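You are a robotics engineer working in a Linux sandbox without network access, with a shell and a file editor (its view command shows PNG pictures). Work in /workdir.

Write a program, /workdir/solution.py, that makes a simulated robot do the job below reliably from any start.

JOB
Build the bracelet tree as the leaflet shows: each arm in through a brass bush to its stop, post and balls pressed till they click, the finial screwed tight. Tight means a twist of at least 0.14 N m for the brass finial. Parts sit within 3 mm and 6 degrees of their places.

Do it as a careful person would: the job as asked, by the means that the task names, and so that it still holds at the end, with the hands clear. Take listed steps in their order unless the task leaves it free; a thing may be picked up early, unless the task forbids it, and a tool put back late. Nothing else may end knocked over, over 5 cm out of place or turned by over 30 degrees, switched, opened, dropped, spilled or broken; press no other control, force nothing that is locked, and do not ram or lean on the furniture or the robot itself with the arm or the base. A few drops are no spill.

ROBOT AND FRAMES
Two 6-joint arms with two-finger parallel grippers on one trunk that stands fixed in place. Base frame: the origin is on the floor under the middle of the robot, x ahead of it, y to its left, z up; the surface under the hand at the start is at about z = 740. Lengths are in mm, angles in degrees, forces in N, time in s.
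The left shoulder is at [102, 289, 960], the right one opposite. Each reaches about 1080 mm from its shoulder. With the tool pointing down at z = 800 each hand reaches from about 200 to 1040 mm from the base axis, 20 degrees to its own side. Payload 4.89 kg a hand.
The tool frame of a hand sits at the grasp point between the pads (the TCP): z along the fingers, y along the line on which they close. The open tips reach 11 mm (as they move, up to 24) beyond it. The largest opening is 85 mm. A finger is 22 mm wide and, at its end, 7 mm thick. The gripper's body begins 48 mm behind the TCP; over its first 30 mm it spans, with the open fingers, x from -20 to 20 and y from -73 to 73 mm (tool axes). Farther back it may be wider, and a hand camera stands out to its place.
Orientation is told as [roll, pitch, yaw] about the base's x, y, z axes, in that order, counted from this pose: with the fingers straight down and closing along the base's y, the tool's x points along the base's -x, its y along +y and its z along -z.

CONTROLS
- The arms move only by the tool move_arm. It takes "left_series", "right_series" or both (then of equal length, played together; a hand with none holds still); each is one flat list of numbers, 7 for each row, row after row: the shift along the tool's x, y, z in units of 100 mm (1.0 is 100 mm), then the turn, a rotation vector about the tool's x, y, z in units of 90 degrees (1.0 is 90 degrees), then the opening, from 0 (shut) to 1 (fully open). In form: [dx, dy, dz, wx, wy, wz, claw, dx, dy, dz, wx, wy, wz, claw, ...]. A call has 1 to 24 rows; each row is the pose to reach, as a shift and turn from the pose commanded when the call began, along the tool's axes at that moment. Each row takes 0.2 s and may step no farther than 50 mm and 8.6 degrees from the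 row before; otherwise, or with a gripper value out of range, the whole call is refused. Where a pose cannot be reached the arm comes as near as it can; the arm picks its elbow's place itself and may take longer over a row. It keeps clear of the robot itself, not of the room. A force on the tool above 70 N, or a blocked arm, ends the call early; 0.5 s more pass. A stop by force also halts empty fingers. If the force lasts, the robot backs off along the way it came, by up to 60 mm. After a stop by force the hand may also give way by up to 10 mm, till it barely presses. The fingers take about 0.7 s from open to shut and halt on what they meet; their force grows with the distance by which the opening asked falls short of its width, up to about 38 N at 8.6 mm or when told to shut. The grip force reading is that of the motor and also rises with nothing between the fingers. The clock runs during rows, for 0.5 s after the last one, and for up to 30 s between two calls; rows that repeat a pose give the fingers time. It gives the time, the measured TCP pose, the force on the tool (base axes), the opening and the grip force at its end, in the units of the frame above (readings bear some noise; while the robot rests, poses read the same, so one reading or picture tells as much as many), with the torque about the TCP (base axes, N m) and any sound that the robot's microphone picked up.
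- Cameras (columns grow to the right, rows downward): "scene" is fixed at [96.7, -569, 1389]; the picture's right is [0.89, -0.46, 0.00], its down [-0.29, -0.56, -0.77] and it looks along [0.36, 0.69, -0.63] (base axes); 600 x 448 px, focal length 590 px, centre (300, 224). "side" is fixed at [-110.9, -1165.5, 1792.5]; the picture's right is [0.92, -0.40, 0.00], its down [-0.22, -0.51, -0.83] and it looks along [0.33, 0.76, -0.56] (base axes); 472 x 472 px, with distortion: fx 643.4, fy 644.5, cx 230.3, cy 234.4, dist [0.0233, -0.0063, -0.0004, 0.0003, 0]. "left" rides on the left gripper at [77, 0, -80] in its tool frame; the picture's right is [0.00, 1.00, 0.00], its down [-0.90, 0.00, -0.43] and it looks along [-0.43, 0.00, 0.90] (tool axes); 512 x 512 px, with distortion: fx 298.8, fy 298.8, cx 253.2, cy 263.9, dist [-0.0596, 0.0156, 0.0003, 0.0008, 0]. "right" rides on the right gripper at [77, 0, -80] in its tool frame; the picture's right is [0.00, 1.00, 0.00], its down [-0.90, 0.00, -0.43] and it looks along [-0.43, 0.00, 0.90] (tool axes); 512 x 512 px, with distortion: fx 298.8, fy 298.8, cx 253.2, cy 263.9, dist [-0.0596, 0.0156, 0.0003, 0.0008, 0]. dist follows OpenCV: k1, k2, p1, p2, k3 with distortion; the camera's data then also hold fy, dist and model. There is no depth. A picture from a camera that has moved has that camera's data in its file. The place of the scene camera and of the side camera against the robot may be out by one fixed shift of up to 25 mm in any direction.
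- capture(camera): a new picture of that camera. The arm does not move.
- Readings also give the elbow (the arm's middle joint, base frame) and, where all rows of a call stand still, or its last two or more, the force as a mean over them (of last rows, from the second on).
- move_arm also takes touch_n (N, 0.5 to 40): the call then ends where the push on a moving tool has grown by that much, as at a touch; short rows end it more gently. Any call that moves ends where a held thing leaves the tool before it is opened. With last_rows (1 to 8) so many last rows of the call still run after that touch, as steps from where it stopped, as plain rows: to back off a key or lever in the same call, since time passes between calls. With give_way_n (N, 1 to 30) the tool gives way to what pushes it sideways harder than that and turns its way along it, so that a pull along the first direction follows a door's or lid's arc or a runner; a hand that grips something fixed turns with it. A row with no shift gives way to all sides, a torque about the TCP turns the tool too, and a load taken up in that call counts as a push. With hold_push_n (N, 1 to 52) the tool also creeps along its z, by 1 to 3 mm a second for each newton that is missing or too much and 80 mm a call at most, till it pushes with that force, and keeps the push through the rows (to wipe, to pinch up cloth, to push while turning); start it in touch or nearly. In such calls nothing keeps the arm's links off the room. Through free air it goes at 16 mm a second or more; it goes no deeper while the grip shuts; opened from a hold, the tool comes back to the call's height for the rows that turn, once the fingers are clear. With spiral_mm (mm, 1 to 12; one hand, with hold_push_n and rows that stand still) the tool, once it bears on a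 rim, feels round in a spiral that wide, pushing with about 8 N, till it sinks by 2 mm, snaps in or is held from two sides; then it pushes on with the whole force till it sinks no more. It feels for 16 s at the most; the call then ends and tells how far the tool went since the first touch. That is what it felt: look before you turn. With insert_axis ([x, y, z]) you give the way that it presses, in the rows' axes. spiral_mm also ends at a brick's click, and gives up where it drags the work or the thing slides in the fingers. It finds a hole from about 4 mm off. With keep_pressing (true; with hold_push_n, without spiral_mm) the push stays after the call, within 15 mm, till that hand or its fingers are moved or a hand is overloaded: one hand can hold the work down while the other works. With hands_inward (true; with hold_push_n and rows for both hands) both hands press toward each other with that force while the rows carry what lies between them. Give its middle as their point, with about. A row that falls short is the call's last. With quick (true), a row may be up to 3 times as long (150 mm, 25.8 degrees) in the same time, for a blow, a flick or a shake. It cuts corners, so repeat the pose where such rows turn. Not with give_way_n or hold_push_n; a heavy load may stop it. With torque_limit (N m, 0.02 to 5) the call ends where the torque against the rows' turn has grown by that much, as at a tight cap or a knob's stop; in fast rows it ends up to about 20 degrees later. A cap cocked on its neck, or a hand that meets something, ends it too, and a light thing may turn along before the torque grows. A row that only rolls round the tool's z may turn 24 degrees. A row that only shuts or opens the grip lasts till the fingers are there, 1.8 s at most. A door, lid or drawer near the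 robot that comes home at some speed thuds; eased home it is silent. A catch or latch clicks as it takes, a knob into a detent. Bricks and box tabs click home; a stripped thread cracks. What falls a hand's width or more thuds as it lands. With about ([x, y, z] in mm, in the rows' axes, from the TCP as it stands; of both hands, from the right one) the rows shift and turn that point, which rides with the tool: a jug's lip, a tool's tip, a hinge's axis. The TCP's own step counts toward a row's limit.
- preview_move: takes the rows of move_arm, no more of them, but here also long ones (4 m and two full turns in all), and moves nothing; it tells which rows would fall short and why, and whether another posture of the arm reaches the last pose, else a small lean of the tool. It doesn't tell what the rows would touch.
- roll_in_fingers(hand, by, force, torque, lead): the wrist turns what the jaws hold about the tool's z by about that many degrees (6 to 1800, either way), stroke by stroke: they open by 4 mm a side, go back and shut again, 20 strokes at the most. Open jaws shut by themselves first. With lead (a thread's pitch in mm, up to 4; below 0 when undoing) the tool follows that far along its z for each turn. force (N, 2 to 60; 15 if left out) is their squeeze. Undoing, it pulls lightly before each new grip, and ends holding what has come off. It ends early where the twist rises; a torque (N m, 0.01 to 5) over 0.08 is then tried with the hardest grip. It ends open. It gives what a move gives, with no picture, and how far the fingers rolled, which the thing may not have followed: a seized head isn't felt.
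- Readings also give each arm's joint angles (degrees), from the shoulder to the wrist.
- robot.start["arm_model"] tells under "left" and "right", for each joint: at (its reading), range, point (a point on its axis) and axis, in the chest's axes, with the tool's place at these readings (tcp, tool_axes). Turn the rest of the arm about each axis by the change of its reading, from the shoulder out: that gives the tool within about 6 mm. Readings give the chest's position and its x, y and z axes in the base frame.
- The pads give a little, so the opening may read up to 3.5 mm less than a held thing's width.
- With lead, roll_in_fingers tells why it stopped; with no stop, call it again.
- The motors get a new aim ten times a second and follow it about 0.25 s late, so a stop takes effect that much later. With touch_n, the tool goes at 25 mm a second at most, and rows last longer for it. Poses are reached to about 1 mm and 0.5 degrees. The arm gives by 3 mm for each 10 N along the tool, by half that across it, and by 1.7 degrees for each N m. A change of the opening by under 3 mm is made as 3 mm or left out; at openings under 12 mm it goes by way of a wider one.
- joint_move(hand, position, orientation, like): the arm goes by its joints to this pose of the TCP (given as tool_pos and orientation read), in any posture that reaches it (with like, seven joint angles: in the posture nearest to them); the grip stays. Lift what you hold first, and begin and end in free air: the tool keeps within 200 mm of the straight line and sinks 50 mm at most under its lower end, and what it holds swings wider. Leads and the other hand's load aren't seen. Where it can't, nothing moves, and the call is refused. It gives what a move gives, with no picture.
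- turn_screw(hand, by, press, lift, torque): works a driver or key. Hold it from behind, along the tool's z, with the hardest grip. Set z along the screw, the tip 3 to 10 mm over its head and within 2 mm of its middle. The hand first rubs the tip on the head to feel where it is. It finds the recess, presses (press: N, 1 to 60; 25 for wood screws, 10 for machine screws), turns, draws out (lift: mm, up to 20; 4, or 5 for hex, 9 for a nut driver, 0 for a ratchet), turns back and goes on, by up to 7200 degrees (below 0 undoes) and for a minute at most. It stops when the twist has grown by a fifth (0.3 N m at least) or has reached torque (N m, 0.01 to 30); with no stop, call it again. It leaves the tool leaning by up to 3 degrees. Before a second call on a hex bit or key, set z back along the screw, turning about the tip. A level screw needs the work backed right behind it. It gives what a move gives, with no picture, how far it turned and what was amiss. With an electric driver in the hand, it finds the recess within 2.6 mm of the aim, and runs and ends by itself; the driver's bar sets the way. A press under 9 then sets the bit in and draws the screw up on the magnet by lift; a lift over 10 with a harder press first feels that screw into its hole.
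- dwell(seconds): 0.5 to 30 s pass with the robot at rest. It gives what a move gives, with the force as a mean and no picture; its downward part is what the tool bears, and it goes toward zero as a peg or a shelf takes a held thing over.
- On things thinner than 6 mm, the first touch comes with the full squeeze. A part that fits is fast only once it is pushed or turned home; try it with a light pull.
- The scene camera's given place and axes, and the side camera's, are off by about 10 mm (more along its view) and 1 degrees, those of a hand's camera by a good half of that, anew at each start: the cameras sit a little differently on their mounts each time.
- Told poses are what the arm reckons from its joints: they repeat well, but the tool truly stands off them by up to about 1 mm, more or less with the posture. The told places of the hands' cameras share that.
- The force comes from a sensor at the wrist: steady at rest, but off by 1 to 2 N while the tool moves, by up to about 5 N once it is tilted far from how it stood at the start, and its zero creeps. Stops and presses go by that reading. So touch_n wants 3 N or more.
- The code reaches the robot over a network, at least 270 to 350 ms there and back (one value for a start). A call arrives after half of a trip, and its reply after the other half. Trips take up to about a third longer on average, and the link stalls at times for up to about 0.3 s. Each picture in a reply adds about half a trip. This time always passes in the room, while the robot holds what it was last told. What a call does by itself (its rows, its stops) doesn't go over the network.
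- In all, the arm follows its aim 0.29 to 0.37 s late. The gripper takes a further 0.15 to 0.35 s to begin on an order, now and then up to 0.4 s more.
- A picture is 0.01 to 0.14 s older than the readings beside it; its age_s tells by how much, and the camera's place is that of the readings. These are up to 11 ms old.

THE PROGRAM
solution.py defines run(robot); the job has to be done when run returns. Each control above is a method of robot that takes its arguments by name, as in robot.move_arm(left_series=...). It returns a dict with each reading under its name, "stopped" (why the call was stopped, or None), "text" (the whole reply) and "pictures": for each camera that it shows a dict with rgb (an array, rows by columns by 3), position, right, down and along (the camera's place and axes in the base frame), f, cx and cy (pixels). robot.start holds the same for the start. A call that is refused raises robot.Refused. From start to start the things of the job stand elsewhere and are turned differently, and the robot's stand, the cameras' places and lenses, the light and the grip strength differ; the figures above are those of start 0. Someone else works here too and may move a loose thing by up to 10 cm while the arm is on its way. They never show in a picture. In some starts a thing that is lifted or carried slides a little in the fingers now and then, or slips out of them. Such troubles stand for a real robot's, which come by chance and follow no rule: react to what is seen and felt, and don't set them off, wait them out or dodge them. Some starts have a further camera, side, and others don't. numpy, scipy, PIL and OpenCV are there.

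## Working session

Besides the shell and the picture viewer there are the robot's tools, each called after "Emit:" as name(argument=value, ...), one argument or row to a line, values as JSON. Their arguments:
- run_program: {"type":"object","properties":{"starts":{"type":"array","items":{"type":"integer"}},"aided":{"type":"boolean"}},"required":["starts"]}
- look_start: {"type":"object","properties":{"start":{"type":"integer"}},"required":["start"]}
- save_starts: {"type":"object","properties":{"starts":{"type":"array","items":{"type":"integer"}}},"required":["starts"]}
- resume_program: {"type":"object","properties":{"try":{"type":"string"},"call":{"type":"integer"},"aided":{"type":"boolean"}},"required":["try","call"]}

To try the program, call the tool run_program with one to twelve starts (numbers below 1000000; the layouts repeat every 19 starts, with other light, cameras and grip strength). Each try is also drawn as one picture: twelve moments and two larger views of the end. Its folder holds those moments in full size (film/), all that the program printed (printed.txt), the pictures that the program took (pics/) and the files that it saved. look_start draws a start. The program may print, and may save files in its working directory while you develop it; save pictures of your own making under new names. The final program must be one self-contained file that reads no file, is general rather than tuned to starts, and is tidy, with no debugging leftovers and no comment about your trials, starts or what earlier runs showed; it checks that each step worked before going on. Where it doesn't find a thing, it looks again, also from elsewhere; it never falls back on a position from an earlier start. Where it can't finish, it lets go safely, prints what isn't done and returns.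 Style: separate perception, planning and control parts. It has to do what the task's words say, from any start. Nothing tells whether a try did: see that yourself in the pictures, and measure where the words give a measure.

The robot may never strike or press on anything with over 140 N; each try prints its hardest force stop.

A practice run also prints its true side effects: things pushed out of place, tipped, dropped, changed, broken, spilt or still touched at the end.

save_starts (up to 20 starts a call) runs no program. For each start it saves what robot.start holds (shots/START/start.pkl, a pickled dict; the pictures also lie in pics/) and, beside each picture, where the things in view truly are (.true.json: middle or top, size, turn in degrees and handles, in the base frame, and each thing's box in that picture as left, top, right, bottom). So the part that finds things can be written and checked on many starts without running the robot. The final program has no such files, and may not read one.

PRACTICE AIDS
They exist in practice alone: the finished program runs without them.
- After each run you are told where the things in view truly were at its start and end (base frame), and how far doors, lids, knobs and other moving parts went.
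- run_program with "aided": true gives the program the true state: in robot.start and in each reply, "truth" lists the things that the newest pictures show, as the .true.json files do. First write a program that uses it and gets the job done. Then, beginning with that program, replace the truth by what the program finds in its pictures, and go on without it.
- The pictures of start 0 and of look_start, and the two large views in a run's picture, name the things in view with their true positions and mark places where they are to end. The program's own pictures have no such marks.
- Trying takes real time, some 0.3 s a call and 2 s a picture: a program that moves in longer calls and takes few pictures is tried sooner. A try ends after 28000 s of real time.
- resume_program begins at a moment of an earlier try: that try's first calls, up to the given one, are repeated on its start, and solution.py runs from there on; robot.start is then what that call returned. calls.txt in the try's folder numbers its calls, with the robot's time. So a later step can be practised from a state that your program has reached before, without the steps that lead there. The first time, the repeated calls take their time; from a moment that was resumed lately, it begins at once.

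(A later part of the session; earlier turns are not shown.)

```bash
cd /workdir && cat src/30_measure.py src/40_finding.py
```

```text
# ----------------------------------------------------------------------------------------------
# Perception: measuring a part by its edges
# ----------------------------------------------------------------------------------------------

EDGE_SPACING = 2.0
COLOUR_STEP = np.array([[1.3, -1.3, 0], [0, 1.3, -1.3], [0.25, 0.25, 0.25]]).T


def _segment(a, b):
    count = max(2, min(60, int(norm(b - a) / EDGE_SPACING)))
    shares = (np.arange(count)[:, None] + 0.5) / count
    return a + shares * (b - a), np.tile(unit(b - a), (count, 1))


def _circle(centre, matrix, radius):
    count = int(np.clip(2 * math.pi * radius / EDGE_SPACING, 14, 100))
    angles = np.arange(count)[:, None] * 2 * math.pi / count
    u, v = matrix[:, 0], matrix[:, 1]
    return (centre + radius * (u * np.cos(angles) + v * np.sin(angles)),
            v * np.cos(angles) - u * np.sin(angles))


def _curves(half, mask, eye):
    """The curves that may bound one solid for an eye in its frame, as points and tangents."""
    radius, flat = half[0], half[2] < 0.2
    if mask[2]:
        share = (radius / norm(eye)) ** 2
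        matrix = axes(eye, np.eye(3)[np.abs(eye).argmin()])
        return [_circle(eye * share, matrix, radius * math.sqrt(1 - share))]
    if mask[0]:
        curves = [_circle(Z * z, np.eye(3), radius) for z in ([0] if flat else [-half[2], half[2]])]
        if not flat and norm(eye[:2]) > radius:
            swing = math.degrees(math.acos(radius / norm(eye[:2])))
            for side in (-swing, swing):
                rim = radius * heading(azimuth_of(eye) + side)
                curves.append(_segment(rim - Z * half[2], rim + Z * half[2]))
        return curves
    curves = []
    for axis, (i, j) in enumerate([(1, 2), (0, 2), (0, 1)]):
        for a, b in itertools.product((-1, 1), repeat=2):
            if (a * eye[i] > half[i]) != (b * eye[j] > half[j]) and not (flat and axis == 2):
                middle = np.zeros(3)
                middle[[i, j]] = a * half[i], b * half[j]
                way = np.eye(3)[axis] * half[axis]
                curves.append(_segment(middle - way, middle + way))
    return curves


class Edges:
    """Samples of a part's edges that a view can see against another colour."""

    def __init__(self, shape, at, view, others):
        eye = view.pose[:3, 3]
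        solids = shape.solids.at(at)
        drawn = solids + shape.marks.at(at)
        rows = []
        for index, frame in enumerate(drawn.frames):
            local_eye = place(inverse(frame), eye)
            if index >= len(solids) and abs(unit(local_eye)[2]) < 0.3:
                continue
            for points, tangents in _curves(drawn.half[index], drawn.round_axes[index], local_eye):
                rows.append(np.column_stack([place(frame, points), tangents @ frame[:3, :3].T,
                                             np.full(len(points), index)]))
        rows = np.concatenate(rows)
        rows = rows[view.shows(view.project(rows[:, :3]), 6)]
        points, tangents, index = rows[:, :3], rows[:, 3:6], rows[:, 6].astype(int)
        ranges, rays = norm(points - eye), unit(points - eye)
        outward = np.cross(rays, tangents)
        sideways = norm(outward)
        outward = unit(outward)
        outward *= np.sign(((points - drawn.frames[index, :3, 3]) * outward).sum(1))[:, None]
        scene = solids + others
        clear = (sideways > 0.3) & (scene.first_hit(eye, rays, -0.4)[0] > ranges - 0.5)
        clear &= view.robot.first_hit(eye, rays, 1.5)[0] > ranges
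        beside, behind = scene.first_hit(eye, unit(rays + 0.006 * outward))
        keep = clear & (behind != drawn.colour[index]) & (beside > ranges - 25)
        self.points, self.index, self.behind = points[keep], index[keep], behind[keep]
        self.colour = drawn.colour[self.index]
        self.pixels = view.project(self.points)
        along = unit(view.project(self.points + 0.1 * tangents[keep]) - self.pixels)
        self.normals = along[:, ::-1] * (1, -1)
        away = view.project(self.points + 0.1 * outward[keep]) - self.pixels
        self.normals *= np.sign((away * self.normals).sum(1))[:, None]
        self.gradient = np.stack([((view.project(self.points + 0.1 * axis) - self.pixels)
                                   * self.normals).sum(1) * 10 for axis in np.eye(3)], 1)

    def jacobian(self, pivot):
        """Pixels along each normal for a shift (mm) and turn (degrees) in the pivot's frame."""
        gradient = self.gradient @ pivot[:3, :3]
        lever = place(inverse(pivot), self.points)
        return np.column_stack([gradient, np.radians(np.cross(lever, gradient))])

    def nearness(self, pivot, focus):
        return 1 / (1 + (norm(self.points - pivot[:3, 3]) / focus) ** 2)

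    def search(self, view, span):
        """Offsets and strengths of the steps of the right kind along each sample's normal."""
        offsets = np.arange(-span - 2.5, span + 2.6, 0.5)
        lines = self.pixels[:, None] + offsets[:, None] * self.normals[:, None]
        along = self.normals[:, None, ::-1] * (1, -1)
        colours = sum(sample(view.image, lines + k * along) for k in (-1, 0, 1)) / 3
        slope = norm((colours[:, 6:-2] - colours[:, 2:-6]) @ COLOUR_STEP)
        before, here, after = slope[:, :-2], slope[:, 1:-1], slope[:, 2:]
        peak = (here >= before) & (here > after)
        exact = offsets[5:-5] + 0.25 * (after - before) / np.maximum(2 * here - before - after, 1e-6)
        inner, outer = tints(colours[:, 1:-9]), tints(colours[:, 9:-1])
        red, yellow, bright = (a - b for a, b in zip(inner, outer))
        gold, gold_outside = (y - 0.5 * np.maximum(r, 0) for r, y, _ in (inner, outer))
        glare = sample(view.glare, lines)
        brass = np.minimum((gold - gold_outside) / np.maximum(0.75 * gold, 0.28), gold / 0.3)
        contrast = here / (colours[:, 5:-5].mean(-1) + 25)
        kind = self.colour[:, None]
        fitting = np.select(
            [kind == RED, kind == BRASS, kind == DARK, kind == PALE],
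            [np.minimum(red / np.maximum(0.6 * inner[0], 0.25), inner[0] / 0.25),
             np.maximum(brass, (glare[:, 1:-9] - glare[:, 9:-1]) * (gold_outside < 0.3)),
             -bright / 0.4, np.where(self.behind[:, None] == RED, -red, red + yellow) / 0.25],
            (0.4 - np.hypot(inner[0], inner[1])) / 0.12)
        return exact, peak * np.clip(fitting, 0, 1) * np.clip(contrast / 0.2, 0, 1)


class Fit:
    """A measured pose, with the number of edges expected there and the share of them found."""

    def __init__(self, at, found):
        self.pose, self.count = at, len(found)
        self.support = float(np.mean(found)) if len(found) else 0.0

    @property
    def good(self):
        return self.support > 0.42 and self.count >= 14

    @property
    def evidence(self):
        return self.count * (self.support - 0.35)


class Subject:
    """Something to measure: a shape near a pose, among other solids.

    doubt: how far the pose may be off along and about the shape's own axes, at the pivot.
    focus: the distance from the pivot within which edges count most."""

    def __init__(self, shape, at, doubt, others, pivot=None, focus=1000.0):
        self.shape, self.pose, self.others, self.focus = shape, at, others, focus
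        self.hinge = pose(shape.middle if pivot is None else pivot)
        self.stiffness = 1.5 / np.square(np.maximum(doubt, 0.01))

    def information(self, view):
        """What a view would tell of the pose: the inverse of its covariance at the pivot."""
        edges, pivot = Edges(self.shape, self.pose, view, self.others), self.pose @ self.hinge
        jacobian, nearness = edges.jacobian(pivot), edges.nearness(pivot, self.focus)
        return (jacobian.T * nearness) @ jacobian / (1 + nearness.sum() / 40)


def _pick(offsets, strengths, expected, spread):
    """For each sample the likeliest step near where it is expected, and its weight."""
    likely = strengths * np.exp(-0.5 * ((offsets - expected[:, None]) / spread) ** 2)
    best = np.arange(len(likely)), likely.argmax(1)
    return offsets[best], likely[best]


def _fit_edges(subjects, views, span, slack):
    """Fits the subjects' poses, and a small shift of each view, searching so many pixels around."""
    first = 6 * len(subjects)
    prior = np.diag(np.concatenate([*(s.stiffness for s in subjects),
                                    np.full(3 * len(views), 1.5 / slack ** 2)]))
    poses, total = [subject.pose for subject in subjects], np.zeros(len(prior))
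    for reach, widening in ((span, 30), (min(span, 4), 2), (2, 1)):
        blocks = []
        for (i, subject), (j, view) in itertools.product(enumerate(subjects), enumerate(views)):
            nudge = slice(first + 3 * j, first + 3 * j + 3)
            view.nudge, pivot = total[nudge].copy(), poses[i] @ subject.hinge
            edges = Edges(subject.shape, poses[i], view, subject.others)
            if len(edges.points):
                jacobian = np.zeros((len(edges.points), len(prior)))
                jacobian[:, 6 * i:6 * i + 6], jacobian[:, nudge] = edges.jacobian(pivot), -edges.gradient
                blocks.append((jacobian, edges.nearness(pivot, widening * subject.focus),
                               np.full(len(jacobian), i), *edges.search(view, reach)))
        if not blocks:
            return [Fit(subject.pose, []) for subject in subjects]
        jacobian, nearness, owner, offsets, strengths = map(np.concatenate, zip(*blocks))
        step = np.zeros(len(prior))
        for spread in np.geomspace(reach * 0.6, max(0.6, reach * 0.15), 10):
            seen, weights = _pick(offsets, strengths, jacobian @ step, spread)
            weighted = jacobian.T * weights * nearness / max(1.0, spread / 2)
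            step = np.linalg.solve(weighted @ jacobian + prior, weighted @ seen - prior @ total)
        total += step
        poses = [at @ s.hinge @ pose(move[:3], rotation(move[3:])) @ inverse(s.hinge)
                 for at, s, move in zip(poses, subjects, step[:first].reshape(-1, 6))]
    found = _pick(offsets, strengths, jacobian @ step, 1.2)[1] > 0.3
    return [Fit(at, found[owner == i]) for i, at in enumerate(poses)]


def measure(subjects, views, slack=0.01):
    """Fits for subjects that the same views show: a near search, and a wide one if that isn't
    well supported. slack: by how many mm the views may disagree."""
    fits = _fit_edges(subjects, views, 10, slack)
    if min(fit.support for fit in fits) > 0.8:
        return fits
    return max(fits, _fit_edges(subjects, views, 26, slack),
               key=lambda fits: sum(fit.support for fit in fits))


def likeliest(shape, poses, doubt, others, views):
    """The fit, begun from one of some poses, for which the views hold most evidence."""
    return max((_fit_edges([Subject(shape, at, doubt, others)], views, 10, 0.01)[0] for at in poses),
               key=lambda fit: fit.evidence)


# ----------------------------------------------------------------------------------------------
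# Perception: the room and the loose parts
# ----------------------------------------------------------------------------------------------

TABLE_DEPTH, LEAFLET_WIDTH, LEAFLET_TOP = 722.0, 420.0, TABLE + 268


def find_leaflet(points):
    """The frame of the leaning sheet that holds most of the points: origin at its middle, x along
    it, z out of its front."""
    points = points[(points[:, 2] > TABLE + 25) & (points[:, 2] < LEAFLET_TOP)]
    if len(points) < 30:
        raise Setback("the leaflet isn't seen")
    random, best = np.random.default_rng(0), np.zeros(len(points), bool)
    for a, b, c in points[random.integers(len(points), size=(400, 3))]:
        normal = unit(np.cross(b - a, c - a))
        near = (np.abs((points - a) @ normal) < 6) & (norm(points - a) < LEAFLET_WIDTH)
        if 0.15 < abs(normal[2]) < 0.85 and near.sum() > best.sum():
            best = near
    if best.sum() < 30:
        raise Setback("the leaflet isn't seen")
    middle = points[best].mean(0)
    normal = np.linalg.svd(points[best] - middle, full_matrices=False)[2][2]
    normal *= np.sign(normal[2])
    frame = pose(middle, axes(normal, np.cross(Z, normal)))
    across = np.percentile(place(inverse(frame), points[best])[:, 0], (0.5, 99.5)).mean()
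    return frame @ pose((across, ((TABLE + LEAFLET_TOP) / 2 - middle[2]) / frame[2, 1], 0))


def leaflet_solids(leaflet):
    """The sheet and the prop behind it."""
    length, width = (LEAFLET_TOP - TABLE) / leaflet[2, 1], LEAFLET_WIDTH + 40
    top = place(leaflet, (0, length / 2, 0))
    prop = box((-25, 0, (TABLE - top[2]) / 2), (50, width, top[2] - TABLE))
    return (box((0, 0, -10), (width, length, 20)).at(leaflet)
            + prop.at(upright(top, azimuth_of(leaflet[:3, 2]))))


class Room:
    """The table top's extent, and what stands on it, from where the views see the bare table."""

    CORNER, FINE, CELL, TALLEST = np.array([100, -1100]), 5, 20, 280

    def __init__(self, views):
        self.views = views
        self.bare = [cv2.erode(v.likeness(GREEN), np.ones((3, 3))) * v.open_pixels(Solids())
                     for v in views]
        grid = level_grid(self.CORNER, (1300, 1300), self.FINE, TABLE)
        seen = ndimage.binary_opening(self._free(grid), iterations=3)
        if seen.sum() < 2000:
            raise Setback("the table isn't seen")
        seen &= grid[..., 0] < np.percentile(grid[seen][:, 0], 0.1) + TABLE_DEPTH
        self.low, self.high = np.percentile(grid[seen][:, :2], (0.1, 99.9), axis=0)
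        self.spaces = ndimage.distance_transform_edt(seen) * self.FINE

    def space(self, points):
        """How far the bare table reaches around each point."""
        cells = (points[:, :2] - self.CORNER) / self.FINE
        return ndimage.map_coordinates(self.spaces, cells.T, order=1)

    def _free(self, grid):
        return np.any([sample(bare, view.project(grid)) > 0.5
                       for view, bare in zip(self.views, self.bare)], 0)

    def walls(self):
        """Whatever lies beyond the table's far edge and ends counts as a wall, and so do the
        shelves that line the left wall behind the table."""
        (near, right), (far, left) = self.low, self.high
        return (box((far + 205, 0, 1000), (400, 4000, 2000))
                + box((0, left + 205, 1000), (4000, 400, 2000))
                + box((0, right - 205, 1000), (4000, 400, 2000))
                + box((near - 760, left - 180, 1000), (600, 400, 2000)))

    def clutter(self, known):
        """Blocks over the places, away from the known solids, where something may stand."""
        ground = level_grid(self.low + 30, self.high - 20, self.CELL, TABLE)
        heights = np.full(ground.shape[:2], self.TALLEST)
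        for height in (220, 160, 110, 60, 30, 0):
            heights[self._free(ground + Z * height)] = height
        for height in range(20, self.TALLEST, 40):
            gaps = known.distance(ground.reshape(-1, 3) + Z * height).min(0)
            heights[gaps.reshape(heights.shape) < (60 if height == 20 else 35)] = 0
        heights = ndimage.maximum_filter(heights, 2, origin=-1)[::2, ::2]
        blocks = []
        for row, points in zip(heights, ground[::2, ::2] + self.CELL / 2 * (X + Y)):
            for height, run in itertools.groupby(zip(row, points), key=lambda cell: cell[0]):
                run = np.array([point for _, point in run])
                if height > 30:
                    size = (2 * self.CELL, 2 * self.CELL * len(run), height)
                    blocks.append(box(run.mean(0) + Z * height / 2, size))
        return union(blocks)


def lying(height):
    return pose(Z * (TABLE + height), axes(X, Y))


class Resting:
    """How a shape rests on the table: its pose at no yaw, the yaw after which its outline repeats,
    how far a first guess may be off, and the poses that share that outline."""

    def __init__(self, at, period, doubt, variants):
        self.pose, self.period, self.doubt, self.variants = at, period, doubt, variants

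    def widened(self, doubt, variants=()):
        return Resting(self.pose, self.period, doubt, [*self.variants, *variants])

    def tilt(self, at):
        """By how many degrees a pose is tipped from this one."""
        return abs(angle_between(at[:3, 2], Z) - angle_between(self.pose[:3, 2], Z))

    def fit(self, shape, guess, others, views):
        """The likeliest way in which the shape rests near a guess. A long one is also tried
        shifted lengthwise, as its outline tells little about that."""
        def around(poses):
            return likeliest(shape, [at @ variant for at in poses for variant in self.variants],
                             self.doubt, others, views)

        fit = around([guess])
        if shape in LONG and 0.4 < fit.support < 0.95:
            again = around([fit.pose @ pose(Z * shift) for shift in range(-28, 29, 14)])
            return max(fit, again, key=lambda fit: fit.evidence)
        return fit


def turns(step, end=360):
    return [upright(ORIGIN, angle) for angle in range(0, end, step)]


def _both_ways(variants, length):
    return variants + [pose(Z * length, rotation(180 * Y)) @ variant for variant in variants]


RESTING = {
    FOOT: Resting(pose(Z * (TABLE + FOOT_HEIGHT)), 1, [6, 6, 1, 0, 0, 8], turns(15, 90)),
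    POST: Resting(lying(POST_SIDE / 2) @ pose(-Z * POST_HEIGHT / 2), 180, [4, 4, 6, 2, 2, 0],
                  _both_ways(turns(90), POST_HEIGHT)),
    COLLAR: Resting(pose(Z * TABLE), 90, [5, 5, 1, 0, 0, 5], [pose()]),
    ARM: Resting(lying(24) @ pose(Z * 6), 180, [4, 6, 6, 1.5, 2, 0], _both_ways([pose()], -12)),
    BALL: Resting(pose(Z * (TABLE + 17), rotation(180 * Y)), 1, [5, 5, 1.5, 0, 0, 0], [pose()]),
    FINIAL: Resting(pose(Z * (TABLE + 8)), 1, [5, 5, 1.5, 0, 0, 0], [pose()]),
}
BALL_TILTS = (60, 90, 120, 152, 180)
FALLEN = {
    FOOT: RESTING[FOOT],
    POST: RESTING[POST].widened([5, 5, 6, 4, 4, 0]),
    COLLAR: RESTING[COLLAR].widened(
        [5] * 6, [turn @ pose((11.3, 0, 22.8), rotation(90 * Y)) for turn in turns(90)]),
    ARM: RESTING[ARM].widened([6, 6, 6, 4, 4, 0], _both_ways([pose(-14 * Y)], -12)),
    BALL: RESTING[BALL].widened([5, 5, 5, 0, 0, 0]),
    FINIAL: RESTING[FINIAL].widened(
        [5, 5, 5, 8, 8, 0], [turn @ pose((-10, 0, height), rotation(tilt * Y))
                             for tilt, height in ((90, 10), (120, 14)) for turn in turns(30)]),
}


class Finder:
    """Looks for loose parts in an area of the table."""

    STEP = 2.5

    def __init__(self, views, low, high, screens):
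        self.views, self.low, self.high = views, low, high
        self.open = [view.open_pixels(screens) for view in views]

    def _weights(self, points):
        """For each view, how well it sees the points: steeply, from near and unhindered."""
        weights = []
        for view, clear in zip(self.views, self.open):
            way = view.pose[:3, 3] - points
            steep = way[..., 2] / norm(way)
            weights.append(sample(clear, view.project(points)) * steep ** 8 * (400 / norm(way)) ** 2)
        return np.array(weights)

    def _outline(self, solids, height):
        """A filter that answers to the solids' outline from above."""
        reach = self.STEP * math.ceil((norm(solids.frames[:, :2, 3]) + norm(solids.half)).max()
                                      / self.STEP + 4)
        grid = level_grid((-reach,) * 2, (reach + 1,) * 2, self.STEP, height)
        colours = solids.first_hit(Z * 1e5, unit(grid.reshape(-1, 3) - Z * 1e5))[1]
        colours = colours.reshape(grid.shape[:2])
        inside = colours == solids.colour[0]
        around = ndimage.binary_dilation(inside, iterations=3) & (colours == OTHER)
        return inside / inside.sum() - 1.5 * around / around.sum()

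    def guesses(self, shape):
        """Poses at which a shape may rest, the likeliest first, each with its best views."""
        resting = RESTING[shape]
        solids = shape.solids.at(resting.pose)
        height = place(resting.pose, shape.middle)[2] + (10 if shape is FOOT else 4)
        grid = level_grid(self.low, self.high, self.STEP, height)
        weights = self._weights(grid) + 1e-6
        plan = sum(w * sample(v.likeness(solids.colour[0]), v.project(grid))
                   for v, w in zip(self.views, weights)) / weights.sum(0)
        yaws = np.arange(0, resting.period, 5)
        scores = np.array([cv2.filter2D(plan, -1, self._outline(solids.at(upright(ORIGIN, yaw)), height))
                           for yaw in yaws])
        score = scores.max(0)
        while score.max() > 0.25:
            cell = np.unravel_index(score.argmax(), score.shape)
            guess = upright(grid[cell] * (1, 1, 0), yaws[scores[:, *cell].argmax()]) @ resting.pose
            gaps = shape.solids.at(guess).distance(grid.reshape(-1, 3)).min(0)
            score[gaps.reshape(score.shape) < 14] = score[cell] = 0
            yield guess, [self.views[i] for i in np.argsort(-weights[:, *cell])[:4]]

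    def find(self, shape, count, others, fallen=False):
        """The best fits for up to so many parts of a shape, away from the other solids."""
        resting, fits = (FALLEN if fallen else RESTING)[shape], []
        for guess, views in itertools.islice(self.guesses(shape), count + 25):
            middle = place(guess, shape.middle)
            if middle[0] < self.low[0] + 30 or len(others) and others.distance(middle[None]).min() < 8:
                continue
            fit = resting.fit(shape, guess, others, views)
            if fit.good and fit.support > 0.55:
                fits.append(fit)
                others += shape.solids.at(fit.pose)
            if sum(fit.support > 0.75 for fit in fits) == count or len(fits) == count + 2:
                break
        return sorted(fits, key=lambda fit: -fit.support)[:count]


def hole_direction(centre, views):
    """Which way a ball's hole points: where a view shows a dark spot, else straight down."""
    ways = unit([heading(azimuth) + Z * math.tan(math.radians(elevation))
                 for elevation in range(-36, 90, 6) for azimuth in range(0, 360, 6)])
    ring = np.array([heading(azimuth) for azimuth in range(0, 360, 45)])
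    rings = np.array([ring @ axes(way, Z).T for way in ways])
    darkness = np.zeros(len(ways))
    for view in views:
        eye, bright = view.pose[:3, 3], tints(view.image)[2]
        inner, outer = (sample(bright, view.project(centre + BALL_FLAT * ways[:, None] + r * rings))
                        for r in (2.3, 6))
        facing = ways @ unit(eye - centre) > 0.4
        darkness = np.maximum(darkness, facing * (outer - inner).min(1))
    if darkness.max() < 0.15:
        return -Z
    way = ways[darkness.argmax()]
    tilt = min(BALL_TILTS, key=lambda tilt: abs(tilt - angle_between(way, -Z)))
    return rotation(tilt * heading(azimuth_of(way) - 90)) @ -Z
```

```bash
cd /workdir && cat src/50_planning.py | head -420
```

```text
# ----------------------------------------------------------------------------------------------
# Planning: clearance and paths
# ----------------------------------------------------------------------------------------------

STAND = (box((10, 0, 397), (320, 1120, 800)) + rod((-60, 0, 790), (-60, 0, 1750), 70)
         + rod((-40, 0, 1400), (-40, 0, 1750), 125))
HOME_JOINTS = np.array([0, 0, 110, 110, 90, 0])
TABLE_TOP = box((1000, 0, TABLE - 200), (2000, 4000, 400))


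def _link_spheres():
    """Spheres that fill an arm's links: weights of the skeleton's points, and radii."""
    weights, radii = [], []
    for first, count, radius in ((1, 6, 62), (2, 2, 72), (3, 8, 60), (4, 4, 60), (5, 4, 54)):
        for share in np.linspace(0, 1, count):
            weights.append((1 - share) * np.eye(7)[first] + share * np.eye(7)[first + 1])
            radii.append(radius)
    return np.array(weights), np.array(radii)


def _segment_distance(points, a, b):
    way = (b - a)[:, None]
    offsets = points - a[:, None]
    share = np.clip((offsets * way).sum(-1) / (way * way).sum(-1), 0, 1)
    return norm(offsets - share[..., None] * way)


class Planner:
    """Clearance and paths of one arm among obstacles, given what is fixed to its tool."""

    LINK_WEIGHTS, LINK_RADII = _link_spheres()
    LEVERS = np.radians([750, 750, 600, 380, 300, 160])
    GROUP, FAR, ROOM, SELF_MARGIN = 8, 45.0, 26.0, 22.0

    def __init__(self, limb, carried, obstacles):
        self.kinematics, self.barred, self.obstacles = limb.kinematics, limb.barred, obstacles
        spheres = carried.spheres()
        self.spheres = np.pad(spheres, ((0, -len(spheres) % self.GROUP), (0, 0)), "edge")
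        self.radii = np.concatenate([self.LINK_RADII, self.spheres[:, 3]])
        self.behind = np.concatenate([np.ones(len(self.LINK_RADII), bool), self.spheres[:, 2] < -95])
        self.work = Solids()

    def working_at(self, work):
        """This planner, with solids that nothing behind the gripper's palm may come near."""
        planner = copy.copy(self)
        planner.work = work
        return planner

    def clearance(self, joints):
        """The least gap (mm) for each row of joint angles; FAR at the most."""
        tools, skeleton = self.kinematics.forward(joints)
        hand = self.spheres[:, :3] @ tools[:, :3, :3].transpose(0, 2, 1) + tools[:, None, :3, 3]
        points = np.concatenate([self.LINK_WEIGHTS @ skeleton, hand], 1)
        groups = points.reshape(len(points), -1, self.GROUP, 3)
        radii = self.radii.reshape(-1, self.GROUP)
        centres = groups.mean(2)
        bounds = (norm(groups - centres[:, :, None]) + radii).max(2)
        rough = self.obstacles.distance(centres.reshape(-1, 3)).reshape(-1, *bounds.shape) - bounds
        solid, row, group = np.nonzero(rough < self.FAR)
        gaps = np.full(len(points), self.FAR)
        fine = self.obstacles[solid].distance(groups[row, group]) - radii[group]
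        np.minimum.at(gaps, row, fine.min(1))
        if len(self.work):
            nearest = self.work.distance(points[:, self.behind].reshape(-1, 3)).min(0)
            gaps = np.minimum(gaps, (nearest.reshape(len(gaps), -1) - self.radii[self.behind]).min(1))
        for barred in self.barred:
            gaps = np.minimum(gaps, self.length(joints, barred) - 30)
        return np.where(self._own_gap(hand, skeleton) < self.SELF_MARGIN, -self.FAR, gaps)

    def _own_gap(self, hand, skeleton):
        shoulder = skeleton[:, 0]
        links = [(shoulder - 165 * Z, shoulder + 30 * Z, 72), (shoulder, skeleton[:, 1], 70),
                 (skeleton[:, 1], skeleton[:, 2], 52), (skeleton[:, 3], skeleton[:, 4], 42)]
        return np.min([(_segment_distance(hand, a, b) - self.spheres[:, 3]).min(1) - radius
                       for a, b, radius in links], 0)

    def ease(self, tools, tight=()):
        """How easily the arm takes all these tool poses: the least gap in mm, or less near a
        joint's limit. Below zero where it can't. Tight poses are meant to be near the table."""
        joints = []
        for tool in [*tools, *tight]:
            joints.append(self.kinematics.inverse(tool))
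            if not self.kinematics.allows(joints[-1]):
                return -math.inf
        spare = np.minimum(joints - self.kinematics.LOW, self.kinematics.HIGH - joints).min()
        gaps = self.clearance(np.array(joints))
        gaps[len(tools):] *= 8
        return min(gaps.min(), 12 + spare)

    @classmethod
    def length(cls, a, b):
        return norm((b - a) * cls.LEVERS)

    def _reach(self, a, b, margin):
        """The last free joint angles on the way from a to b; b itself if all are free."""
        steps = np.linspace(a, b, 2 + int(self.length(a, b) / 12))
        for first in range(1, len(steps), 16):
            blocked = np.flatnonzero(self.clearance(steps[first:first + 16]) < margin)
            if len(blocked):
                return steps[max(first + blocked[0] - 2, 0)]
        return b

    def _connect(self, start, goal, margin, random):
        trees = [[[start]], [[goal]]]
        for attempt in range(240):
            aim = start + random.random() * (goal - start) - np.array([0, 8, 8, 0, 0, 0])
            aim += random.normal(size=6) * (10 + attempt / 6) * np.array([1, 0.6, 0.7, 1, 1, 1.5])
            aim = np.clip(aim, self.kinematics.LOW, self.kinematics.HIGH)
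            branches = []
            for tree in trees[::1 if attempt % 2 else -1]:
                nearest = min(tree, key=lambda branch: self.length(branch[-1], aim))
                aim = self._reach(nearest[-1], aim, margin)
                branches.append(nearest + [aim])
                tree.append(branches[-1])
            if branches[0][-1] is branches[1][-1]:
                joined = branches[0] + branches[1][-2::-1]
                return joined if joined[0] is start else joined[::-1]
        return None

    def _shortened(self, corners, margin):
        corners = [q for a, b in zip(corners, corners[1:])
                   for q in np.linspace(a, b, 3, endpoint=False)] + corners[-1:]
        kept, index = corners[:1], 0
        while index < len(corners) - 1:
            index = next((i for i in range(len(corners) - 1, index + 1, -1)
                          if self._reach(kept[-1], corners[i], margin) is corners[i]), index + 1)
            kept.append(corners[index])
        return kept

    def _way_clear(self, joints, random):
        """Corners of a short way from these joint angles out to where there is room."""
        corners = [joints]
        for _ in range(4):
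            gap = self.clearance(corners[-1][None])[0]
            if gap > self.ROOM:
                break
            aims = corners[-1] + 36 * unit(random.normal(size=(60, 6))) / self.LEVERS
            aims = np.clip(aims, self.kinematics.LOW, self.kinematics.HIGH)
            gaps = np.array([self.clearance(q) for q in np.linspace(corners[-1], aims, 4)[1:]])
            gains = (gaps[-1] - gap) * (gaps.min(0) > gap - 0.5)
            if gains.max() < 2:
                break
            corners.append(aims[gains.argmax()])
        return corners

    def path(self, start, tool, random):
        """Tool poses from the start's joint angles to a tool pose, or None if no way is found."""
        goal = self.kinematics.inverse(tool)
        if not self.kinematics.allows(goal):
            return None
        ends = self.clearance(np.array([start, goal]))
        if ends[1] < 0:
            return None
        if self._reach(start, goal, np.clip(ends.min() - 1.5, 5, self.ROOM)) is goal:
            return self._poses([start, goal])
        out, back = self._way_clear(start, random), self._way_clear(goal, random)
        ends = self.clearance(np.array([out[-1], back[-1]]))
        for wanted in (self.ROOM, self.ROOM / 2):
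            margin = max(min(wanted, ends.min() - 1.5), 2)
            corners = [out[-1], back[-1]]
            if self._reach(*corners, margin) is not back[-1]:
                corners = self._connect(*corners, margin, random)
            if corners:
                corners = self._shortened(self._shortened(corners, margin)[::-1], margin)
                return self._poses(out[:-1] + corners[::-1] + back[-2::-1])
        return None

    def _poses(self, corners):
        poses = []
        for a, b in zip(corners, corners[1:]):
            for count in itertools.count(1 + int(self.length(a, b) / 80)):
                leg = self.kinematics.forward(np.linspace(a, b, count + 1))[0]
                shift = norm(np.diff(leg[:, :3, 3], axis=0)).max()
                turn = norm(rotation_vector(leg[:-1, :3, :3].transpose(0, 2, 1) @ leg[1:, :3, :3]))
                if shift < 36 and turn.max() < 6.5:
                    break
            poses += [*leg[1:], leg[-1]]
        return poses


class World:
    """The room, the parts and both arms, as far as they are known.

    furniture: the walls and what stands on the table, as solids."""

    def __init__(self, limbs):
        self.limbs, self.parts = limbs, []
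        self.room, self.furniture, self.litter_height = None, Solids(), 35.0

    def other(self, limb):
        return next(other for other in self.limbs if other is not limb)

    def loose(self, shape):
        return [part for part in self.parts if part.shape is shape and part.carrier is None]

    def part_solids(self, without=()):
        return union(part.solids for part in self.parts if part not in without)

    def obstacles(self, without=(), low=False):
        """The room and the parts. Unless the move is a low one, what litters the table too."""
        litter = Solids() if low else TABLE_TOP.at(pose((260, 0, self.litter_height)))
        return STAND + TABLE_TOP + litter + self.furniture + self.part_solids(without)

    @contextlib.contextmanager
    def keeping_above(self, height):
        """For a while, free moves stay that high over the whole table."""
        usual, self.litter_height = self.litter_height, height
        try:
            yield
        finally:
            self.litter_height = usual

    def parking(self, limb):
        """The tool pose at which an arm stands aside."""
        planner = Planner(limb, gripper_solids(85), self.obstacles([limb.load]))
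        tools = [pose((x, limb.kinematics.side * y, 1170), leaning(0, 0))
                 for x, y in ((330, 560), (330, 480), (340, 400), (360, 330), (380, 260))]
        return max(tools, key=lambda tool: min(planner.ease([tool]), 22))

    def planner(self, limb):
        """For a free move of an arm as it is now."""
        carried, other = gripper_solids(round(limb.opening)), self.other(limb)
        if limb.load:
            carried += limb.load.shape.solids.at(limb.load.offset)
        solids = other.solids
        return Planner(limb, carried, self.obstacles([limb.load]) + solids[:4].grown(25) + solids[4:])

    def apart(self, limb, tools, others_tool):
        """Whether an arm at these tool poses stays well away from the other one at its own."""
        kinematics = self.other(limb).kinematics
        solids = (kinematics.link_solids(kinematics.inverse(others_tool))
                  + gripper_solids(44).at(others_tool))
        return Planner(limb, gripper_solids(85), solids.grown(30)).ease(tools) > 10

    def close_planner(self, limb, opening, without):
        """For a gripper's work at some parts, while the other arm stands aside."""
        other = self.other(limb)
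        links = other.kinematics.link_solids(other.kinematics.inverse(self.parking(other)))
        obstacles = self.obstacles(without, low=True) + links.grown(30)
        work = union(part.solids for part in without if part and part.carrier not in self.limbs)
        return Planner(limb, gripper_solids(opening), obstacles).working_at(work)

    def subject(self, part, doubt, pivot=None, focus=1000.0):
        return Subject(part.shape, part.pose, doubt, self.part_solids([part]), pivot, focus)


# ----------------------------------------------------------------------------------------------
# Planning: where to look from
# ----------------------------------------------------------------------------------------------


def looking(target, distance, azimuth, elevation, roll=0.0):
    """The tool pose whose camera looks at the target along the azimuth, down by the elevation."""
    along = heading(azimuth) * math.cos(math.radians(elevation)) - Z * math.sin(math.radians(elevation))
    matrix = axes(along, heading(azimuth + 90)) @ rotation(Z * roll)
    return pose(target - distance * along, matrix) @ inverse(CAMERA_MOUNT)


def first_within_reach(planner, tools, margin=22):
    return next((tool for tool in tools if planner.ease([tool]) > margin), None)


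def in_travel_order(planner, joints, tools):
    left, ordered = [(planner.kinematics.inverse(tool), tool) for tool in tools], []
    while left:
        joints, tool = left.pop(np.argmin([planner.length(joints, q) for q, _ in left]))
        ordered.append(tool)
    return ordered


def survey_poses(planner, limb):
    """High views that cover the table on an arm's side and in the middle."""
    side, tools = limb.kinematics.side, []
    for x, y, azimuth, elevation in ((430, 620, 80, 54), (640, 660, 55, 47), (700, 440, 22, 55),
                                     (420, 280, -15, 85), (400, 0, 10, 85), (700, 0, -25, 58),
                                     (700, 220, 0, 58)):
        target = np.array([x, side * y, TABLE])
        tools.append(first_within_reach(planner, (
            looking(target, distance, side * (azimuth - swing), elevation - drop)
            for drop in (0, 10) for swing in (0, 25, -25) for distance in (490, 540, 590))))
    return [tool for tool in tools if tool is not None]


def calibration_poses(planner, limb, leaflet, count=6):
    """Close views of the leaflet that differ as much as can be in direction and roll."""
    facing = azimuth_of(-leaflet[:3, 2])
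    options = [first_within_reach(planner, (
        looking(leaflet[:3, 3], distance, facing + swing, elevation, roll)
        for distance in (300, 360, 420, 480, 540)))
        for swing in (0, -16, 16, -32, 32) for elevation in (50, 35, 62) for roll in (0, -65, 65)]
    options = [tool for tool in options if tool is not None]
    chosen = options[:1]
    while len(chosen) < min(count, len(options)):
        chosen.append(max(options, key=lambda tool: min(
            angle_between(tool[:3, 2], other[:3, 2]) + 0.3 * separation(tool, other)[1]
            for other in chosen)))
    return in_travel_order(planner, limb.joints, chosen)


def overhead_poses(planner, centre):
    """Views that cover the table around a point."""
    tools = [first_within_reach(planner, (
        looking(np.array([*centre[:2], TABLE]), distance, azimuth + swing, elevation)
        for distance in (400, 470, 540) for elevation in elevations for swing in (0, 25, -25)))
        for azimuth, elevations in ((0, (85, 75, 65)), (55, (65, 55, 45)), (-55, (65, 55, 45)))]
    return [tool for tool in tools if tool is not None]


def poses_around(planner, target, distances):
    tools = [first_within_reach(planner, (looking(target, distance, azimuth, elevation, roll)
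                                          for roll in (0, 45, -45, 90, -90)))
             for distance in distances for azimuth in range(-160, 161, 20)
             for elevation in (14, 34, 56)]
    return [tool for tool in tools if tool is not None]


def ring_poses(planner, target):
    """Low, close views from as many sides as the arm reaches."""
    tools = [first_within_reach(planner, (
        looking(target, distance, azimuth + swing, elevation, roll)
        for elevation in (38, 52) for distance in (190, 250) for swing in (0, 20, -20)
        for roll in (0, 45, -45, 90, -90)), 10) for azimuth in range(-150, 151, 60)]
    return [tool for tool in tools if tool is not None]


def poses_beside(planner, tool):
    """A tool pose shifted aside, up and back, but not turned."""
    side, back = tool[:3, 1], np.cross(Z, tool[:3, 1])
    tools = [shifted(tool, aside * side + up * Z + behind * back)
             for aside in (-90, -65, -45, 45, 65, 90) for up in (0, 25, 50) for behind in (0, 25)]
    return [tool for tool in tools if planner.ease([tool]) > 12]


def telling_pair(hand, other, tools, subjects, known, random):
    """The two tool poses whose views, with the known ones, tell most about the subjects, unless
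    others that tell nearly as much lie much nearer."""
    gripper, rest = gripper_solids(round(hand.opening)), other.solids
    views = [View(hand.camera, tool @ CAMERA_MOUNT, gripper.at(tool) + rest) for tool in tools]
    first, second = np.triu_indices(len(tools), 1)
    cost = np.zeros(len(first))
    for subject in subjects:
        gains = np.array([subject.information(view) for view in views])
        gains *= random.uniform(0.6, 1, (len(tools), 1, 1))
        base = np.diag(subject.stiffness) + sum(0.5 * subject.information(view) for view in known)
        spread = np.linalg.inv(base + gains[first] + gains[second])
        cost += np.einsum("nii,i->n", spread, [1, 1, 1, 0.3, 0.3, 0.1])
    joints = np.array([hand.kinematics.inverse(tool) for tool in tools])
    away = Planner.length(hand.joints, joints)
    cost *= 3000 + away[first] + away[second] + Planner.length(joints[first], joints[second])
    return [tools[first[cost.argmin()]], tools[second[cost.argmin()]]]


# ----------------------------------------------------------------------------------------------
# Planning: grasps, seats and the tree's bearing
# ----------------------------------------------------------------------------------------------

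OPENING = {POST: 58, COLLAR: 66, ARM: 29, BALL: 42, FINIAL: 47}
HOVER = 75.0
LEANS = range(-55, 46, 10)
POST_GRIP, ARM_GRIP, FINIAL_GRIP = 103.0, -33.7, 25.5
LIFT_GRIPS = {POST: (POST_GRIP, 150, 50, 200), ARM: (12, 45, -46), COLLAR: (8,), BALL: (0,),
              FINIAL: (6,)}
RIGHTING = 31
ARM_DEPTH, DROOP = 55.0, 2.8
BALL_IN_TOOL = np.array([-5.7, 0, 18.7])


def backed(tool, distance):
    return tool @ pose(-distance * Z)


def raised(tool, solids, ground):
    """A tool pose, raised till the solids that ride with it are above the ground."""
    return shifted(tool, Z * max(ground - solids.at(tool).bottom, 0))


def tips_clear(tool, shape, ground):
    return raised(tool, gripper_solids(shape.width), ground + 1.5)


def grasps(part):
    """Tool poses that grasp a loose part so that it can go to its seat."""
    at, shape = part.pose, part.shape
    along = azimuth_of(at[:3, 2])
    if RESTING[shape].tilt(at) > 20:
        return []
    if shape is POST:
        return [pose(place(at, POST_GRIP * Z) + height * Z, leaning(along, -lean))
                for lean, height in ((45, 12), (35, 13), (25, 13.5), (15, 13))]
    if shape is COLLAR:
        return [pose(part.position + 25.5 * Z - 7 * heading(azimuth), leaning(azimuth, 45))
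                for azimuth in azimuth_of(at[:3, 0]) + np.arange(0, 360, 90)]
    if shape is ARM:
        tool = pose(place(at, ARM_GRIP * Z), leaning(along, 90 - angle_between(at[:3, 2], Z)))
        return [tips_clear(backed(tool, 14), ARM, TABLE)]
    if shape is BALL:
        return [pose(part.position, leaning(azimuth, -45)) @ pose(-BALL_IN_TOOL)
                for azimuth in range(-180, 180, 15)]
    return [pose(part.position + FINIAL_GRIP * Z, leaning(azimuth, 0))
            for azimuth in range(-90, 91, 15)]


def lifts(part):
    """Tool poses that grasp a loose part however it lies, only to lay it down in a better way."""
    at, shape = part.pose, part.shape
    if shape is BALL or 20 < angle_between(at[:3, 2], Z) < 160:
        azimuths = azimuth_of(at[:3, 2]) + np.arange(0, 360, 30 if shape is BALL else 180)
    else:
        azimuths = azimuth_of(at[:3, 0]) + np.arange(0, 360, shape.period or 30)
    ground = max(part.solids.bottom, TABLE)
    return [tips_clear(backed(pose(place(at, Z * grip), leaning(azimuth, lean)), 16), shape, ground)
            for grip in LIFT_GRIPS[shape] for azimuth in azimuths for lean in LEANS]


def best_landing(shape, hold):
    """How badly at the least a part that is held so comes to lie, and the tool's lean for that.
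    What can't be set right in one go is best laid on a side on which it stays."""
    leans = np.arange(LEANS[0], LEANS[-1] + 1)
```

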